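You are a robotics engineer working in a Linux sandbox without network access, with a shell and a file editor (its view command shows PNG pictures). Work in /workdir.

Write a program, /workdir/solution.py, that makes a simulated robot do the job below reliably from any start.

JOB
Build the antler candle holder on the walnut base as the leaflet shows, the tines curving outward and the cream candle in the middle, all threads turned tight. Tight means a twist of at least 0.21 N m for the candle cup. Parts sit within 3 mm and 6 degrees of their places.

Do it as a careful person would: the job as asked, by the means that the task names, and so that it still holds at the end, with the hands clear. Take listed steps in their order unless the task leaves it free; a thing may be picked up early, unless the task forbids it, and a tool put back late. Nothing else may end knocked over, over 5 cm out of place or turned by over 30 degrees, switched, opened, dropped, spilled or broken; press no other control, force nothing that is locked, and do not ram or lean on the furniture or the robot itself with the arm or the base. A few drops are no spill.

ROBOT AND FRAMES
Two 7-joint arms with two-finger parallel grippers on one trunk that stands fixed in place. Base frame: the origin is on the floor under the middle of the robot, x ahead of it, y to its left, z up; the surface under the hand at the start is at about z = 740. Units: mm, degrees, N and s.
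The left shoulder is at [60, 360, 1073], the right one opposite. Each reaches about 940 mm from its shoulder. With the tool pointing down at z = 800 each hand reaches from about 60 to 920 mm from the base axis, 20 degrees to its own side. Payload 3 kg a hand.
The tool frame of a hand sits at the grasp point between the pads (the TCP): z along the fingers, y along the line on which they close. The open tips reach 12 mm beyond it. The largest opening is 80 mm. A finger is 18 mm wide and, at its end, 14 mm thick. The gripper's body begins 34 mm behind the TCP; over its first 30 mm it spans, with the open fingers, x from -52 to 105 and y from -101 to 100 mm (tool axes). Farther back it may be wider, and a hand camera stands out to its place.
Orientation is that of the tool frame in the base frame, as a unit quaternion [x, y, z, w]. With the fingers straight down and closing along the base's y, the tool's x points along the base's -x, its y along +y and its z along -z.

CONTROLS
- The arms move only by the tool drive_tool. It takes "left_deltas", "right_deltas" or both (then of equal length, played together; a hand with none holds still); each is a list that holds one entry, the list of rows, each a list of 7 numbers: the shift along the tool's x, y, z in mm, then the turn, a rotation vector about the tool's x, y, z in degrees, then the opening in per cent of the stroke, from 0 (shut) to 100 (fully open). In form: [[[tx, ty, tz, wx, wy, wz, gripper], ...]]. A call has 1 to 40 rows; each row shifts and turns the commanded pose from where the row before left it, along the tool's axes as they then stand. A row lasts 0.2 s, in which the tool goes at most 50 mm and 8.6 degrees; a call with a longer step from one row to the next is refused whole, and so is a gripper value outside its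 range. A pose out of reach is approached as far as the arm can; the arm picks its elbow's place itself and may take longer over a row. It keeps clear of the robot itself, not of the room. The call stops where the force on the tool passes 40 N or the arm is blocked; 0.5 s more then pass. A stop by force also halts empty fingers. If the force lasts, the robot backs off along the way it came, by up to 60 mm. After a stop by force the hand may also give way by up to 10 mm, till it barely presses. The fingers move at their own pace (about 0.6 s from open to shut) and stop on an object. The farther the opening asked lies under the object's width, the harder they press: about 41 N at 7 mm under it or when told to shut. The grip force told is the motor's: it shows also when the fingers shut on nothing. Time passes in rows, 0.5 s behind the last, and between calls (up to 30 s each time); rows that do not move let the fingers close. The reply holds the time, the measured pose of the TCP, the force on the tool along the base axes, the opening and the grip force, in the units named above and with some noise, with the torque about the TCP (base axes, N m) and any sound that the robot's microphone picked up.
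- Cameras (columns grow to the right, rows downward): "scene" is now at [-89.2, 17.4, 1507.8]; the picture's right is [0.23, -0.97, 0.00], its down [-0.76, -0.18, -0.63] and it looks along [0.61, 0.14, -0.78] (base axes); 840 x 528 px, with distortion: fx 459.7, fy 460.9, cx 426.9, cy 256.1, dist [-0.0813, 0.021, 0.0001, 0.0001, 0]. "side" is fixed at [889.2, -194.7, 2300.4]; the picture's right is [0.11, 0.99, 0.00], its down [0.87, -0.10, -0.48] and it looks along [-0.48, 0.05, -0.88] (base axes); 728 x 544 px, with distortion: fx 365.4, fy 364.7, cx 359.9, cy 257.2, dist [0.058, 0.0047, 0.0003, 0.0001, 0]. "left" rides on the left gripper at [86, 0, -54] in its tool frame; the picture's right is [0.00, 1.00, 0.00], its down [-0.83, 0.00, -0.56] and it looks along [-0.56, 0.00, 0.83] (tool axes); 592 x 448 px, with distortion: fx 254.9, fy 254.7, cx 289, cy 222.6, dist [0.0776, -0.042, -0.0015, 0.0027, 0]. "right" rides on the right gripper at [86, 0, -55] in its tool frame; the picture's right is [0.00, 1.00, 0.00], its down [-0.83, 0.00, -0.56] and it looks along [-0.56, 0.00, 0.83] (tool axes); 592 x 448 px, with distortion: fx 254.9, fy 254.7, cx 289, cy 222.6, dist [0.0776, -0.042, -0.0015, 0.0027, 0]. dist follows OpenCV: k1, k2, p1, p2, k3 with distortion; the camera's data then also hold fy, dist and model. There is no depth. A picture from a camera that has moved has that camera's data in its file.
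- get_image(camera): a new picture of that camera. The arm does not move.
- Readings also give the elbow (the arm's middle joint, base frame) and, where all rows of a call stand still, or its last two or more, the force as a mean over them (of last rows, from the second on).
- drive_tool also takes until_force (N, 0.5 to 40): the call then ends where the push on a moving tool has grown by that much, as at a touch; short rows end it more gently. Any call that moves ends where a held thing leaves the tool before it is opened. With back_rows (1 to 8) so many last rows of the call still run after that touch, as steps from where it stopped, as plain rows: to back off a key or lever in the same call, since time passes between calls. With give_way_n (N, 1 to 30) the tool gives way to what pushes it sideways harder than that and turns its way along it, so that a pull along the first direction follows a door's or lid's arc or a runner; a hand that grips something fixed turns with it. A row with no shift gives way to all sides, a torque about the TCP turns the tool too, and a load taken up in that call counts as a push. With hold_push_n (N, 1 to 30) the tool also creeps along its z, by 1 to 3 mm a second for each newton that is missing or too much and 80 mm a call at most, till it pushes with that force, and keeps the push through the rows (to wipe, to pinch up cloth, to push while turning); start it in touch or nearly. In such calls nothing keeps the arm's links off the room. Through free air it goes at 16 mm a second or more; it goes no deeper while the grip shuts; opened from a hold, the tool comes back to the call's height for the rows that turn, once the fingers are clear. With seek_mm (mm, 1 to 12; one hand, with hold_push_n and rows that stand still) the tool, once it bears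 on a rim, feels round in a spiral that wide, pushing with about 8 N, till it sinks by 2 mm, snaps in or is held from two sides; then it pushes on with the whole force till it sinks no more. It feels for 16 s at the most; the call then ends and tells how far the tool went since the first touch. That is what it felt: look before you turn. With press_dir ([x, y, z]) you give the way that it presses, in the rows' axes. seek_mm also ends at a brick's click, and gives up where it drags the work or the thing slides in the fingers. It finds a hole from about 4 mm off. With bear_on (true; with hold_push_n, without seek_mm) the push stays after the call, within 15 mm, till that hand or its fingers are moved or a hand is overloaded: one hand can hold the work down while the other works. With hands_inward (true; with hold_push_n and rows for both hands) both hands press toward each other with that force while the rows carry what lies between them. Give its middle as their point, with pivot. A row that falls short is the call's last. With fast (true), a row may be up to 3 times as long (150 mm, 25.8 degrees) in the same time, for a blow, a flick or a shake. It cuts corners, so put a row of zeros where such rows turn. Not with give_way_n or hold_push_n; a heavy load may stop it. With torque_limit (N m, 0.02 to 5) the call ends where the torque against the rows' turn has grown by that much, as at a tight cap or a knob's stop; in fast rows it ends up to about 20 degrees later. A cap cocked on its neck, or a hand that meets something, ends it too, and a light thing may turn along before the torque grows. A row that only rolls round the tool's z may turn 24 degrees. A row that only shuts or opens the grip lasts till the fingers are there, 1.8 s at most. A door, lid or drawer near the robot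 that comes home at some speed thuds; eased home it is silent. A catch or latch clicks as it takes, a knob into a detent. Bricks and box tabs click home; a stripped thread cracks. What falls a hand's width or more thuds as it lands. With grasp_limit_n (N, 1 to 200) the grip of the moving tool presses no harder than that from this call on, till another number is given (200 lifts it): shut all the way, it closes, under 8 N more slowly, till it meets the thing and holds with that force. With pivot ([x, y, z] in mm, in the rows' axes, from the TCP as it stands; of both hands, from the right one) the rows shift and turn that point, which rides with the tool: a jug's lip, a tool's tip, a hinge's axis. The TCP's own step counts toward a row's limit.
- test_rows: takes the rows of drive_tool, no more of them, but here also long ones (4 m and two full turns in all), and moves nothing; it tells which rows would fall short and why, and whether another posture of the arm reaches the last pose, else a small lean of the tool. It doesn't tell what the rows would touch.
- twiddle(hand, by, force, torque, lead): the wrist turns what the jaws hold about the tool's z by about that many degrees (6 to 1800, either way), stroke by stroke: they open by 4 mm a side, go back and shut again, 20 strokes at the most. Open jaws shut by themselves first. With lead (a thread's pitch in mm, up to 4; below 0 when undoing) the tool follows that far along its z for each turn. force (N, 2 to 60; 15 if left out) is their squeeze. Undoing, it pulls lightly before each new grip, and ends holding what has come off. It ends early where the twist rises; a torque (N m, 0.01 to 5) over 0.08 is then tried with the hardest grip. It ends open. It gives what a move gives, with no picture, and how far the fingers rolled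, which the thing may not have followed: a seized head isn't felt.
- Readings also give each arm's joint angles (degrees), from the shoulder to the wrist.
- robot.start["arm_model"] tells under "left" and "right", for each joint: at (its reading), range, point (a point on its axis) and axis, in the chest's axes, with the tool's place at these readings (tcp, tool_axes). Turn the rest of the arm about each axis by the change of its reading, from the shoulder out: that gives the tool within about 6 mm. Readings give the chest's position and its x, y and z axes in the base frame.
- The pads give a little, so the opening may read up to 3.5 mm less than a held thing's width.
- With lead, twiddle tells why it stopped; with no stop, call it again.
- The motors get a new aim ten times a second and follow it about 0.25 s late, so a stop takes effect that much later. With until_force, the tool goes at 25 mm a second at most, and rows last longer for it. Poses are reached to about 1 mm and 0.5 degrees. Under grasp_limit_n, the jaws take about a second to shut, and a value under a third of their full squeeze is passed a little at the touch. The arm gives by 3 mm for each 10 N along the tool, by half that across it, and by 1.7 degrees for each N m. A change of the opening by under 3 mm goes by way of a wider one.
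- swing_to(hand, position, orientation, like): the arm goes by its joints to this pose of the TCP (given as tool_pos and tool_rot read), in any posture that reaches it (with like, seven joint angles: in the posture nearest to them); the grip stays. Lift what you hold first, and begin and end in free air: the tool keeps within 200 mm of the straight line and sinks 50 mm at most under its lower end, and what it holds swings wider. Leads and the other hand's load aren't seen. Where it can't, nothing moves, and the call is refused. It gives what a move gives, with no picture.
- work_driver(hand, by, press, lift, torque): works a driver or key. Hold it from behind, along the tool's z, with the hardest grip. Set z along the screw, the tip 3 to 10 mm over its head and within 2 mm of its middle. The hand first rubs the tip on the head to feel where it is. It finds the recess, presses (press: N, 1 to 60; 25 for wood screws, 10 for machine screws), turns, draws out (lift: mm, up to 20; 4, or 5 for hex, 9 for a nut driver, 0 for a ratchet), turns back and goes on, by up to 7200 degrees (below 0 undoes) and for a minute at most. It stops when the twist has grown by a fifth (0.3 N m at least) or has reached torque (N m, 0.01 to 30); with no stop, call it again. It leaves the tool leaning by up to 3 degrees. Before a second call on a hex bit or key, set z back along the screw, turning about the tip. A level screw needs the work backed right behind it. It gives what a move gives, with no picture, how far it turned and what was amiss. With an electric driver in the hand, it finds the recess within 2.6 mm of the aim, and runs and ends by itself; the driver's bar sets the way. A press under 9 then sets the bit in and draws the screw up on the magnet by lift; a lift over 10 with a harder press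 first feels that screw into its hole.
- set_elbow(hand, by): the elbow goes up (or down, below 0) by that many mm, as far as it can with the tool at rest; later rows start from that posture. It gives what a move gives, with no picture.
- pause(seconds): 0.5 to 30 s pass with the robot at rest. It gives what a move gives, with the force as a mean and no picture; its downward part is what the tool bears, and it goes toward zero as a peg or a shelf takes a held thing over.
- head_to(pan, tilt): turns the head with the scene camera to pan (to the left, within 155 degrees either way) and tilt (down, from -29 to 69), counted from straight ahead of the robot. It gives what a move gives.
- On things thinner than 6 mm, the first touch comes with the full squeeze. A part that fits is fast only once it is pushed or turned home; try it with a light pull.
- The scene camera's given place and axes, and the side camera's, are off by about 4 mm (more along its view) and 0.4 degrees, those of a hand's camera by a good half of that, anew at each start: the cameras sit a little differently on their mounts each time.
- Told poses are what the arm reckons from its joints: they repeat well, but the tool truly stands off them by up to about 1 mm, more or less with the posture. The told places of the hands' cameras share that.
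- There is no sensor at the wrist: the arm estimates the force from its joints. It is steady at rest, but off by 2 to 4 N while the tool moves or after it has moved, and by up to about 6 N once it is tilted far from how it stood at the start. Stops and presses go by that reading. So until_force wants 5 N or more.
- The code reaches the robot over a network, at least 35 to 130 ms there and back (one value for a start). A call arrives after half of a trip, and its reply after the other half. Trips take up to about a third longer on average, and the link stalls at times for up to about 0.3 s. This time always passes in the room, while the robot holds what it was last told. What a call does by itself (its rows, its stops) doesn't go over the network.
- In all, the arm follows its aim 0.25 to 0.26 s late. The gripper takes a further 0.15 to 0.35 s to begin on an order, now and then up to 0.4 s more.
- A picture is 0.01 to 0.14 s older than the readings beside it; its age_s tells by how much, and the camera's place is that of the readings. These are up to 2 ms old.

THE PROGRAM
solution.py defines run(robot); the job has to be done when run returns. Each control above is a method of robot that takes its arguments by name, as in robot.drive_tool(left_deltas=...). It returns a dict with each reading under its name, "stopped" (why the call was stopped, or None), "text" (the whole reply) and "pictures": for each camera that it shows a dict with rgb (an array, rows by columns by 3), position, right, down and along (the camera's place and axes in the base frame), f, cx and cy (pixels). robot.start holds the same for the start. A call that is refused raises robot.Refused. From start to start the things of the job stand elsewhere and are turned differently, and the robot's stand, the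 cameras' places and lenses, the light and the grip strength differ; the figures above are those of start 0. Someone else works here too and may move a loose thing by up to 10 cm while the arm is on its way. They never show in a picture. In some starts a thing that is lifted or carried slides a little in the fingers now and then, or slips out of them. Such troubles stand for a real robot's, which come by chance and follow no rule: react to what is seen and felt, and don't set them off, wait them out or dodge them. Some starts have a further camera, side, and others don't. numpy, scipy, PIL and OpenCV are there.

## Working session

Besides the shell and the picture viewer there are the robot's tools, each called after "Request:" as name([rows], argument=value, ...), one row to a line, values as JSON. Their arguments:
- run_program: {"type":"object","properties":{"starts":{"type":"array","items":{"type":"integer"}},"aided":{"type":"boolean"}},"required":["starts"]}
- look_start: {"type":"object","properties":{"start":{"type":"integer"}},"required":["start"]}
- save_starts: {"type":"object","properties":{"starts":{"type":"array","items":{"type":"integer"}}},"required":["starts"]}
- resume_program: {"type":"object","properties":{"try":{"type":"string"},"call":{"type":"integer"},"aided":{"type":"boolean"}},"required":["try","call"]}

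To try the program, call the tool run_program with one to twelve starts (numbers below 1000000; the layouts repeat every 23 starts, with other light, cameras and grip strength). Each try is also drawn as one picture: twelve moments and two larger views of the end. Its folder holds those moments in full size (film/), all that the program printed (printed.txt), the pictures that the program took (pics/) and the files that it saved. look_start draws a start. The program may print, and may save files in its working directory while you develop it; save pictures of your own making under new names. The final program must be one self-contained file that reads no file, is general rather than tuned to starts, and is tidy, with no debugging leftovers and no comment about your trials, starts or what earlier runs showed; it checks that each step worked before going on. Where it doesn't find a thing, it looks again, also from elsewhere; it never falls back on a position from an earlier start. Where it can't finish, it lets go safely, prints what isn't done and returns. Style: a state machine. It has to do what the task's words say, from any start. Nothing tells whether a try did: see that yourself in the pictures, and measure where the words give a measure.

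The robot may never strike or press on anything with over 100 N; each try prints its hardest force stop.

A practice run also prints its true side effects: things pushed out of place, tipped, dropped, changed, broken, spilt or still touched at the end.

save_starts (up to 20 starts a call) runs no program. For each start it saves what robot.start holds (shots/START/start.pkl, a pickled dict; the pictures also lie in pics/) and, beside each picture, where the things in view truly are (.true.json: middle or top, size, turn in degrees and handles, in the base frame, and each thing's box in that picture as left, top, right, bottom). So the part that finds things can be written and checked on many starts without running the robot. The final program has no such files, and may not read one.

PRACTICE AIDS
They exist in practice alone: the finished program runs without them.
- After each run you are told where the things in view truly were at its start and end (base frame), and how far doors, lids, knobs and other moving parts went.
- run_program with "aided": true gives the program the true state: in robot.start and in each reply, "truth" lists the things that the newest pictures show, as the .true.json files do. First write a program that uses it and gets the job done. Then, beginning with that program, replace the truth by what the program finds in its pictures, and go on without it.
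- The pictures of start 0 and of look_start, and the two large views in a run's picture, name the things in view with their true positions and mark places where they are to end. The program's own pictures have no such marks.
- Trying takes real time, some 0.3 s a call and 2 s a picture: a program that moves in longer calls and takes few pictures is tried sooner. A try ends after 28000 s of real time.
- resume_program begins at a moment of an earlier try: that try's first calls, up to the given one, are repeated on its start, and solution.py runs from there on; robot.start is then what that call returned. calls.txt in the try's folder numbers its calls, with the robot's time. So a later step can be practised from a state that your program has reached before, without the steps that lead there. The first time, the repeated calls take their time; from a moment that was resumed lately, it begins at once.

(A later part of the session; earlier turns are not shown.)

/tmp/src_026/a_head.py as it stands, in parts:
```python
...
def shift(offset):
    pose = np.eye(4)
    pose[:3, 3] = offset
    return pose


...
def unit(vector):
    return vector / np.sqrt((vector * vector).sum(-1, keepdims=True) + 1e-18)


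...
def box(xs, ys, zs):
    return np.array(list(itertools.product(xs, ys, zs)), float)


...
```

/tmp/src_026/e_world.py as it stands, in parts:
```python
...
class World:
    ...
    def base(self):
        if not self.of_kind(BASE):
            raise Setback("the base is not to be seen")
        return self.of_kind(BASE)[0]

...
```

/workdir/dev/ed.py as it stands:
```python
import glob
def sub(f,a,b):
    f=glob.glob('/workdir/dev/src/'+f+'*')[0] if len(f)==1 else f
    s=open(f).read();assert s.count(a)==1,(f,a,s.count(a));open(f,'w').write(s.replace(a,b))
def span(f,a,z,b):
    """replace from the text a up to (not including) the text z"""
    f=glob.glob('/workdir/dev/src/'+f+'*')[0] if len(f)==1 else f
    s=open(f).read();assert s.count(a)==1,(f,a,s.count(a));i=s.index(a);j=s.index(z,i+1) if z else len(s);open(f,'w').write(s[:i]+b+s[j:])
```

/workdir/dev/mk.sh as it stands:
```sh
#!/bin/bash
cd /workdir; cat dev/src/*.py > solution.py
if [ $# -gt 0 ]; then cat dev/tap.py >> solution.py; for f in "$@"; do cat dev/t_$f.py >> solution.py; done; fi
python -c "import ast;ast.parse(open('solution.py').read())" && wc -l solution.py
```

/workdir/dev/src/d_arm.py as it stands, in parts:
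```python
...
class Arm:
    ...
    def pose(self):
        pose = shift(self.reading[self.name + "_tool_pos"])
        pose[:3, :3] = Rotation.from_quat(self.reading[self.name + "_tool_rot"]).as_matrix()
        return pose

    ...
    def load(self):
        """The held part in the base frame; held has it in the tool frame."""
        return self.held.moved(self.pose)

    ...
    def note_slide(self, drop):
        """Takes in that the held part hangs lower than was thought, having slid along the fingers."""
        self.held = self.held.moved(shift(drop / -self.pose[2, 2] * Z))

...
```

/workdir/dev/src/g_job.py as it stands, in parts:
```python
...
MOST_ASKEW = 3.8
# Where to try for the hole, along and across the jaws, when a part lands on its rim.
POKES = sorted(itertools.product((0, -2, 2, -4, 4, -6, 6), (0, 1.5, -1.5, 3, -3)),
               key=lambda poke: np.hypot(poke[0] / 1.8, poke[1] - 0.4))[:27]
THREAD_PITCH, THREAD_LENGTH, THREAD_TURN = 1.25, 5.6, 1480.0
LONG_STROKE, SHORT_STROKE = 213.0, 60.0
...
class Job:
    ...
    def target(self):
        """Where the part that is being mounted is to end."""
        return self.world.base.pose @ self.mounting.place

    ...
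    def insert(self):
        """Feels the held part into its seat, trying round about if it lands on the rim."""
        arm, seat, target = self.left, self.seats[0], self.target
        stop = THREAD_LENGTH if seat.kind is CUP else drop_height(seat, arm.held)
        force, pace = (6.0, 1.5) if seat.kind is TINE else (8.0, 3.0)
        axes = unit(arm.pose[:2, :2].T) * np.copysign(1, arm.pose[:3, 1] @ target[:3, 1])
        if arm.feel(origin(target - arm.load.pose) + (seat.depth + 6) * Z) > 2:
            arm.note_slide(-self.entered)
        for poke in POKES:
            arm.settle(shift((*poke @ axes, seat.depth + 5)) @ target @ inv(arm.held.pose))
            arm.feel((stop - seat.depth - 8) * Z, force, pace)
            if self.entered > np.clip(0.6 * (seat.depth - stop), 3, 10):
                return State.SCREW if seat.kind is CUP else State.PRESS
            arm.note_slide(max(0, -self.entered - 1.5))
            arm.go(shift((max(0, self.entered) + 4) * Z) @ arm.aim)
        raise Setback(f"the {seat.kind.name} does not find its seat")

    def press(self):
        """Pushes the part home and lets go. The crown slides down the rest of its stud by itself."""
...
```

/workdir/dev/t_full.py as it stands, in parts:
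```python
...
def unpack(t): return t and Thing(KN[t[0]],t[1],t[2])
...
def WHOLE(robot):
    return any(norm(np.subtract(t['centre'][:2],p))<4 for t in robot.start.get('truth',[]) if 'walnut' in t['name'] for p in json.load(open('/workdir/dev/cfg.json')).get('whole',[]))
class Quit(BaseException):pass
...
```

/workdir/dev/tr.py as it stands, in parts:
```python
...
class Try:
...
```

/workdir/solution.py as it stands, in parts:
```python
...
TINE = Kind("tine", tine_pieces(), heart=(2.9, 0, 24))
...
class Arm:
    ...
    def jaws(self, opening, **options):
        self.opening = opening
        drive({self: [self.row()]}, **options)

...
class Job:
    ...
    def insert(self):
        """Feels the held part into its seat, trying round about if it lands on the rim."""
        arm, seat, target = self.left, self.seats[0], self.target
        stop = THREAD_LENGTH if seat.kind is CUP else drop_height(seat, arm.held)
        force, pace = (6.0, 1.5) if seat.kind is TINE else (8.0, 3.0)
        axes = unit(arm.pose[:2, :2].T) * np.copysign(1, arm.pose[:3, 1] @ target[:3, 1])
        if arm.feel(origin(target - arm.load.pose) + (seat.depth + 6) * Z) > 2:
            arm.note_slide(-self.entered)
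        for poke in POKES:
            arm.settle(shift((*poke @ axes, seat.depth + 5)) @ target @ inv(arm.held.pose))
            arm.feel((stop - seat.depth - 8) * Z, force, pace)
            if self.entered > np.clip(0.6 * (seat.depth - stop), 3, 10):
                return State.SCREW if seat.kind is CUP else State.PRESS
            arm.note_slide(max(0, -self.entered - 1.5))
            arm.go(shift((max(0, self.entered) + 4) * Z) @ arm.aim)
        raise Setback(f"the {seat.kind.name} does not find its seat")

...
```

```bash
cd /workdir/dev; cat > /tmp/e.py <<'E'
import sys;sys.path.insert(0,'/workdir/dev')
from ed import *
sub('g','''# Where to try for the hole, along and across the jaws, when a part lands on its rim.
POKES = sorted(itertools.product((0, -2, 2, -4, 4, -6, 6), (0, 1.5, -1.5, 3, -3)),
               key=lambda poke: np.hypot(poke[0] / 1.8, poke[1] - 0.4))[:27]
''','''# Where the hole may be, along and across the jaws, when a part lands on its rim.
POKES, MOST_POKES = box(np.linspace(-7, 7, 57), np.linspace(-4, 4, 33), (0,))[:, :2], 27
''')
sub('g','''        for poke in POKES:
''','''        poke, doubt = (0, 0), norm((POKES - (0, 0.5)) / (1.8, 1), axis=1)
        for _ in range(MOST_POKES):
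''')
sub('g','''            arm.note_slide(max(0, -self.entered - 1.5))
''','''            arm.note_slide(max(0, -self.entered - 1.5))
            for tried, weight in ((poke, 0.5), (axes @ (arm.load.pose - target)[:2, 3], 1.5)):
                doubt += weight * np.exp(-(norm(POKES - tried, axis=1) / 1.2) ** 2)
            poke = POKES[doubt.argmin()]
''')
E
python /tmp/e.py; python - <<'E'
import sys;sys.path.insert(0,'/workdir/dev')
from core import *
poke, doubt = (0, 0), norm((POKES - (0, 0.5)) / (1.8, 1), axis=1)
for _ in range(27):
    doubt += 2*np.exp(-(norm(POKES - poke, axis=1) / 1.2) ** 2);poke=POKES[doubt.argmin()];print(poke,end='')
E
grep -n "def box" -A3 src/a_head.py; cat t_full.py | head -60; cat tap.py
```

```text
[-1.5   0.75][1.5  0.75][0.   1.75][-3.25  0.25][3.25 0.25][-1.5 -1. ][ 1.5 -1. ][-2.25  2.25][2.25 2.25][-4.5  1.5][4.5 1.5][ 0. -2.][-3.5 -1.5][ 3.5 -1.5][0.   3.25][-5.5  -0.25][ 5.5  -0.25][0.  0.5][-3.75  3.25][3.75 3.25][-2.   -2.75][ 2.   -2.75][-6.5  1.5][6.5 1.5][-1.75  3.75][1.75 3.75][2.25 0.25]98:def box(xs, ys, zs):
99-    return np.array(list(itertools.product(xs, ys, zs)), float)
100-
101-

import json,sys
KN={k.name:k for k in KIT}
def pack(t): return t and (t.kind.name,t.pose,t.sunk)
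def unpack(t): return t and Thing(KN[t[0]],t[1],t[2])
def snap(j,state):
    w=dict(j.world.__dict__);w['standing']=[pack(t) for t in w['standing']];w['built']=[pack(t) for t in w['built']]
    w['leaflets']=[(t.kind.corners[:,0].min(),j.world.back,(t.kind.corners[:,1].min(),t.kind.corners[:,1].max())) for t in w['leaflets']];w['places']=w['places'] if w['places'] is None else w['places'][[0,-1],[0,-1]]
    return dict(m=j.mounting and dict(j.mounting.__dict__),w=w,n=len(j.seats),state=state,arms=[(a.mount,a.table_tone,a.camera_offsets[:],pack(a.held),a.held_width,a.opening,a.aim) for a in(j.left,j.right)])
def unsnap(j,S):
    w=j.world;w.__dict__.update(S['w']);w.standing=[unpack(t) for t in w.standing];w.built=[unpack(t) for t in w.built];w.leaflets=[leaflet(*l) for l in w.leaflets]
    a,b=w.places;w.places=grid(np.arange(a[0],b[0]+1,CELL),np.arange(a[1],b[1]+1,CELL),TABLE)
    j.seats=j.seats[len(j.seats)-S['n']:];j.mounting=S.get('m') and Mounting(**S['m'])
    for a,x in zip((j.left,j.right),S['arms']): a.mount,a.table_tone,a.camera_offsets,h,a.held_width,a.opening,a.aim=x;a.held=unpack(h)
def spy(name):
    f=globals()[name]
    def g(thing,*a,**k):
        p=thing.pose.copy();h=thing.heart;r=f(thing,*a,**k)
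        if sys._getframe(1).f_code.co_name not in('search','locate','best_fit','<genexpr>'): log('   ',name,thing.kind.name,'%.2f'%r,'at',thing.heart,'moved',thing.heart-h,'turn',turn_of(thing.pose@inv(p)))
        return r
    globals()[name]=g
spy('fit');spy('locate')
_bf=best_fit
def best_fit(G,*a,**k):
    p=G[0].pose.copy();h=G[0].heart;r,t=_bf(G,*a,**k);log('    best',t.kind.name,'#%d %.2f'%(G.index(t),r),'moved',t.heart-h,'turn',turn_of(t.pose@inv(p)));return r,t
_sm=Job.see_mounted
def see_mounted(s,*a):
    r=_sm(s,*a);log('    seat confidence %.2f'%r[0],a[0].kind.name);return r
Job.see_mounted=see_mounted
SB=[]
def WHOLE(robot):
    return any(norm(np.subtract(t['centre'][:2],p))<4 for t in robot.start.get('truth',[]) if 'walnut' in t['name'] for p in json.load(open('/workdir/dev/cfg.json')).get('whole',[]))
class Quit(BaseException):pass
def run(robot):
    cfg=json.load(open('/workdir/dev/cfg.json'));S=None
    if 'arm_model' not in robot.start or robot.start['t']>0:
        st,rec=pickle.load(open(cfg['from']+'/rec.pkl','rb'));S=pickle.load(open(cfg['from']+'/snaps.pkl','rb'))[cfg['call']]
    robot=Tap(robot)
    if S: robot.start=robot.last={**st,**[r for n,k,r in rec[:cfg['call']] if n!='get_image'][-1]};robot.n=cfg['call'];robot.rec=rec[:cfg['call']]
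    j=Job(robot);snaps={};t00=time.time()
    if cfg.get('only') and not WHOLE(robot): j.seats=[s for i,s in enumerate(j.seats) if i in cfg['only']]
    if cfg.get('focus'):
        far=[t for t in robot.start['truth'] if 'pan' in t['name'] and t['centre'][0]>820 and -185<t['centre'][1]<-155]
        j.seats=j.seats[4:7] if far else j.seats[10:14];wt=j.ways_to
        def ways_to(T):
            F=[t for t in T if (t.heart[0]>700 and t.heart[1]<-100 if far else t.heart[1]>j.world.edge-135)]
            if not F and not j.world.missing(j.seats[0].kind): print('FOCUS DONE');raise Quit
            return wt(F)
        j.ways_to=ways_to
    if S: unsnap(j,S);j.views=[None]*(S['state']!='SEEK');j.wake=lambda:State[S['state']]
    if cfg.get('force') and int(abs(robot.start['right_tool_pos'][1])*10+.5)%cfg['force']==0:
        print('FORCED');done=set();ck,mt,sp=j.check,j.mount,j.left.spin
        def once(k):
            r=k not in done;done.add(k);return r
        def check():
            i=17-len(j.seats)
            if i in(10,12): j.mounting.place=j.seats[0].pose
            if i in(0,2,4,7,13,14) and once(i):
                j.left.go(j.left.aim@shift(-45*Z));raise Setback('forced')
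            return ck()

# ===== development wrapper
import pickle,time,traceback,os
np.set_printoptions(suppress=True,precision=1,linewidth=200)
def log(*a):
    with open('log.txt','a') as f: print(*a,file=f)
class Tap:
    def __init__(s,robot): s._r=robot;s.start=robot.start;s.Refused=robot.Refused;s.n=0;s.rec=[];s.truth=None;s.t=0;s.last=robot.start
    def __getattr__(s,name):
        if name.startswith('_'): raise AttributeError(name)
        def call(**k):
            try: r=getattr(s._r,name)(**k)
            except s.Refused as e: log('!! refused',name,str(e)[:300]);raise
            s.n+=1;s.rec.append((name,k,{a:b for a,b in r.items() if a!='pictures'}))
            if name=='get_image': s.truth=r.get('truth');log(s.n,'pic',k['camera']);return r
            s.t=r['t'];s.last=r
            extra=[l[:110] for l in r['text'].split('\n') if not l.startswith(('left_','right_','left joints','right joints','chest','head','t:','stops so'))]
            for h in('left','right'):
                if h+'_deltas' in k or k.get('hand')==h or (name=='pause' and h=='left'):
                    log(s.n,h[0],name[:3],len(k.get(h+'_deltas',[[]])[0]),*['%s=%s'%(a[:9],b) for a,b in k.items() if 'deltas' not in a and name!='swing_to'],'t',r['t'],'p',np.array(r[h+'_tool_pos']),'F',np.round(r[h+'_contact_force']).astype(int),'Tz',r[h+'_torque'][2],'w',r[h+'_gripper_width'],round(r[h+'_gripper_force']),'q',*np.round(r[h+'_joint angles']).astype(int),'ey',round(r[h+'_elbow'][1]),*extra)
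            return r
        return call
```

```bash
cd /workdir/dev; cat > w6.py <<'E'
from tr import *
import collections
R=collections.defaultdict(list)
for f in sorted(glob.glob('/workdir/runs/02[357]_start*')):
  if not os.path.isdir(f) or not os.path.exists(f+'/snaps.pkl'):continue
  T=Try(os.path.basename(f));K=sorted(T.snaps)
  for a,n in zip(K,K[1:]):
    S=T.snaps[n]
    if S['state'] in('PRESS','SCREW','press','screw') and S['arms'][0][3] and S.get('m'):
      held=unpack(S['arms'][0][3]);base=[unpack(t) for t in S['w']['standing'] if t[0]=='base'][0];target=base.pose@S['m']['place']
      pk=[r for x,k,r in T.rec[a:n] if k.get('until_force') in(6.0,8.0)]
      if not pk:continue
      def off(r):
        P=shift(r['left_tool_pos']);P[:3,:3]=Rotation.from_quat(r['left_tool_rot']).as_matrix()
        axes=unit(P[:2,:2].T)*np.copysign(1,P[:3,1]@target[:3,1]);return axes@(P@held.pose-target)[:2,3]
      R[held.kind.name].append([len(pk),*off(pk[0]),*off(pk[-1])])
for k,r in R.items():
  r=np.array(r);print(k,len(r),'multi',(r[:,0]>1).sum(),'mean',r.mean(0),'sd',r.std(0))
r=np.array(R['tine']);print(r[r[:,0]>1])
E
python w6.py
```

```text
cup 59 multi 7 mean [ 1.27 -0.09  0.02 -0.12  0.01] sd [0.78 0.47 0.4  0.64 0.4 ]Traceback (most recent call last):
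  File "/workdir/dev/w6.py", line 19, in <module>
    r=np.array(R['tine']);print(r[r[:,0]>1])
                                  ~^^^^^
IndexError: too many indices for array: array is 1-dimensional, but 2 were indexed
```

```bash
cd /workdir/dev; sed -n 60,100p t_full.py | cut -c1-260
```

```text
            return ck()
        def mount():
            r=mt();i=17-len(j.seats)
            if i in(10,12): j.mounting.place=j.mounting.place@turn((9 if i==10 else -9)*Z)
            return r
        def spin(*a):
            if 17-len(j.seats)==9 and j.mounting.turned>600 and once('s'): raise Setback('forced')
            return sp(*a)
        j.check,j.mount,j.left.spin=check,mount,spin
    def wrap_state(name):
        f=getattr(j,name)
        def g():
            log('==',name,'left',len(j.seats),j.seats[0].kind.name if j.seats else '','call',robot.n,'real %.0f'%(time.time()-t00))
            if name in('choose','mount','hand_over','screw','finish','seek','recover','set_down','regrip'): snaps[robot.n]=snap(j,name.upper())
            if name=='recover' and len(SB)>=cfg.get('most',99) or time.time()-t00>cfg.get('real',3600) or os.path.exists('/workdir/dev/STOP'): raise Quit
            try: nx=f()
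            except Exception as e: log('!!',repr(e));SB.append(e);print('call',robot.n,end=' ');raise
            if name=='choose' and nx.name in('PICK','NUDGE'):
                g=j.grasp;log('    chose',g.thing.kind.name,g.thing.heart,j.arm.name,j.purpose.name,'lean %.0f open %.0f'%(angle(g.pose[:3,2],-Z),g.opening),getattr(g,'way',''),'skew %.0f h %.0f'%(90-angle(g.pose[:3,1],g.thing.axis),(inv(g.thing.pose)@g.pose)[
            return nx
        setattr(j,name,g)
    for s in State:
        if s is not State.END: wrap_state(s.name.lower())
    try: j.run()
    except Quit: print('quit, left',len(j.seats))
    except Exception: print(traceback.format_exc()[-900:])
    print('real %.0f'%(time.time()-t00))
    pickle.dump((robot.start if not S else st,robot.rec),open('rec.pkl','wb'));pickle.dump(snaps,open('snaps.pkl','wb'))
```

```bash
cd /workdir/dev; cat > w6.py <<'E'
from tr import *
R=[]
for f in sorted(glob.glob('/workdir/runs/02[0-7]_start*')):
  if not os.path.isdir(f) or not os.path.exists(f+'/snaps.pkl'):continue
  T=Try(os.path.basename(f));K=sorted(T.snaps)
  for a,n in zip(K,K[1:]):
    S=T.snaps[a];h=S['arms'][0][3]
    if S['state']=='MOUNT' and h and h[0]=='tine':
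      pk=[r for x,k,r in T.rec[a:n] if k.get('until_force')==6.0]
      if not pk:continue
      M=Rotation.from_quat(pk[0]['left_tool_rot']).as_matrix();s=np.sign(h[1][1,1])
      R.append([len(pk),s,*(s*unit(M[:2,:2].T)@np.subtract(pk[-1]['left_tool_pos'],pk[0]['left_tool_pos'])[:2]),pk[0]['left_tool_pos'][2]-pk[-1]['left_tool_pos'][2]])
r=np.array(R);print(len(r),(r[:,1]>0).sum());r=r[r[:,0]>1];print(r[np.lexsort(r.T[:2])])
E
python w6.py
```

```text
167 48
[[ 2.   -1.    0.55  0.87 17.5 ]
 [ 2.   -1.   -0.67  0.73 16.6 ]
 [ 2.   -1.    0.43  0.58 16.3 ]
 [ 2.   -1.   -0.21  1.64 17.7 ]
 [ 2.   -1.   -1.62  0.79 16.7 ]
 [ 2.   -1.   -0.23  0.63 15.9 ]
 [ 2.   -1.    0.39  0.41 16.4 ]
 [ 2.   -1.    0.48  0.9  16.2 ]
 [ 2.   -1.    0.68  1.81 17.4 ]
 [ 2.   -1.    0.08  1.7  17.6 ]
 [ 2.   -1.    0.39  0.91 16.2 ]
 [ 2.   -1.   -0.04  1.3  18.1 ]
 [ 2.   -1.    0.25  0.87 16.3 ]
 [ 2.   -1.    1.28  1.44 17.4 ]
 [ 2.   -1.   -0.07  1.2  16.8 ]
 [ 2.   -1.   -0.2   0.   16.7 ]
 [ 2.   -1.    0.51  1.6  17.5 ]
 [ 2.   -1.    0.2   2.8  17.5 ]
 [ 2.   -1.    0.5   0.8  16.2 ]
 [ 2.   -1.   -0.96  1.62 17.6 ]
 [ 2.   -1.    0.95  1.57 17.5 ]
 [ 2.   -1.   -0.01  1.6  17.6 ]
 [ 2.   -1.   -0.01  0.81 17.  ]
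 [ 3.   -1.   -1.96 -0.34 17.5 ]
 [ 3.   -1.   -1.8  -0.01 17.8 ]
 [ 3.   -1.   -1.19 -0.19 16.9 ]
 [ 4.   -1.    1.71 -0.22 15.9 ]
 [ 5.   -1.   -0.46  0.82 15.9 ]
 [ 5.   -1.   -0.6   1.74 17.8 ]
 [ 5.   -1.   -0.78  1.85 17.1 ]
 [ 5.   -1.   -0.51  1.43 17.7 ]
 [ 5.   -1.    0.44  1.39 17.  ]
 [ 5.   -1.   -0.87  0.83 16.5 ]
 [ 5.   -1.    0.03  0.7  16.8 ]
 [ 5.   -1.   -0.08  0.5  15.8 ]
 [ 5.   -1.    0.19  1.09 16.8 ]
 [ 5.   -1.   -1.74  2.3  18.2 ]
 [ 5.   -1.   -1.    0.6  16.2 ]
 [ 9.   -1.    2.76  2.35 17.  ]
 [13.   -1.   -5.    0.14 12.7 ]
 [15.   -1.   -0.16  4.22  3.  ]
 [15.   -1.   -0.37  3.52  3.1 ]
 [27.   -1.    0.84 -3.45 10.1 ]
 [ 2.    1.   -2.89  0.33 18.  ]
 [ 2.    1.   -0.22  1.2  16.1 ]
 [ 2.    1.   -0.03  1.2  17.5 ]
 [ 2.    1.    0.02  1.32 17.8 ]
 [ 3.    1.    1.51  0.83 17.8 ]
 [ 3.    1.   -3.1   0.26 17.8 ]
 [ 4.    1.    0.15  1.7  17.4 ]
 [ 4.    1.   -0.8   1.94 17.7 ]
 [ 4.    1.    0.66  1.27 17.6 ]
 [ 4.    1.    0.87  0.21 16.6 ]
 [ 4.    1.    2.2  -0.03 17.7 ]
 [15.    1.   -0.01 -3.51  4.4 ]]
```

```bash
cd /workdir/dev; cat > /tmp/e.py <<'E'
import sys;sys.path.insert(0,'/workdir/dev')
from ed import *
sub('g','''        poke, doubt = (0, 0), norm((POKES - (0, 0.5)) / (1.8, 1), axis=1)
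''','''        poke = (0, PEG_ASIDE * (seat.kind is TINE))
        doubt = norm((POKES - poke) / (1.8, 1), axis=1)
''')
sub('g','''[:, :2], 27
''','''[:, :2], 27
# How far the peg of a tine that is held by its tip hangs beside the middle of the jaws.
PEG_ASIDE = 0.7
''')
sub('g','''        """Feels the held part into its seat, trying round about if it lands on the rim."""''','''        """Feels the held part into its seat. If it lands on the rim, the likeliest untried spot is next."""''')
E
python /tmp/e.py; cd ..; dev/mk.sh; awk 'length>120' solution.py; python -m pyflakes solution.py 2>&1 | head; grep -n "def insert" -A24 solution.py; cp solution.py /tmp/solution_028.py; rm -rf /tmp/src_028; cp -r dev/src /tmp/src_028; python -c "
print([(n,n%23) for n in range(151,200)])"
```

```text
2277 solution.py
python3.13: No module named pyflakes
2159:    def insert(self):
2160-        """Feels the held part into its seat. If it lands on the rim, the likeliest untried spot is next."""
2161-        arm, seat, target = self.left, self.seats[0], self.target
2162-        stop = THREAD_LENGTH if seat.kind is CUP else drop_height(seat, arm.held)
2163-        force, pace = (6.0, 1.5) if seat.kind is TINE else (8.0, 3.0)
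2164-        axes = unit(arm.pose[:2, :2].T) * np.copysign(1, arm.pose[:3, 1] @ target[:3, 1])
2165-        if arm.feel(origin(target - arm.load.pose) + (seat.depth + 6) * Z) > 2:
2166-            arm.note_slide(-self.entered)
2167-        poke = (0, PEG_ASIDE * (seat.kind is TINE))
2168-        doubt = norm((POKES - poke) / (1.8, 1), axis=1)
2169-        for _ in range(MOST_POKES):
2170-            arm.settle(shift((*poke @ axes, seat.depth + 5)) @ target @ inv(arm.held.pose))
2171-            arm.feel((stop - seat.depth - 8) * Z, force, pace)
2172-            if self.entered > np.clip(0.6 * (seat.depth - stop), 3, 10):
2173-                return State.SCREW if seat.kind is CUP else State.PRESS
2174-            arm.note_slide(max(0, -self.entered - 1.5))
2175-            for tried, weight in ((poke, 0.5), (axes @ (arm.load.pose - target)[:2, 3], 1.5)):
2176-                doubt += weight * np.exp(-(norm(POKES - tried, axis=1) / 1.2) ** 2)
2177-            poke = POKES[doubt.argmin()]
2178-            arm.go(shift((max(0, self.entered) + 4) * Z) @ arm.aim)
2179-        raise Setback(f"the {seat.kind.name} does not find its seat")
2180-
2181-    def press(self):
2182-        """Pushes the part home and lets go. The crown slides down the rest of its stud by itself."""
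2183-        arm, seat = self.left, self.seats[0]
[(151, 13), (152, 14), (153, 15), (154, 16), (155, 17), (156, 18), (157, 19), (158, 20), (159, 21), (160, 22), (161, 0), (162, 1), (163, 2), (164, 3), (165, 4), (166, 5), (167, 6), (168, 7), (169, 8), (170, 9), (171, 10), (172, 11), (173, 12), (174, 13), (175, 14), (176, 15), (177, 16), (178, 17), (179, 18), (180, 19), (181, 20), (182, 21), (183, 22), (184, 0), (185, 1), (186, 2), (187, 3), (188, 4), (189, 5), (190, 6), (191, 7), (192, 8), (193, 9), (194, 10), (195, 11), (196, 12), (197, 13), (198, 14), (199, 15)]
```

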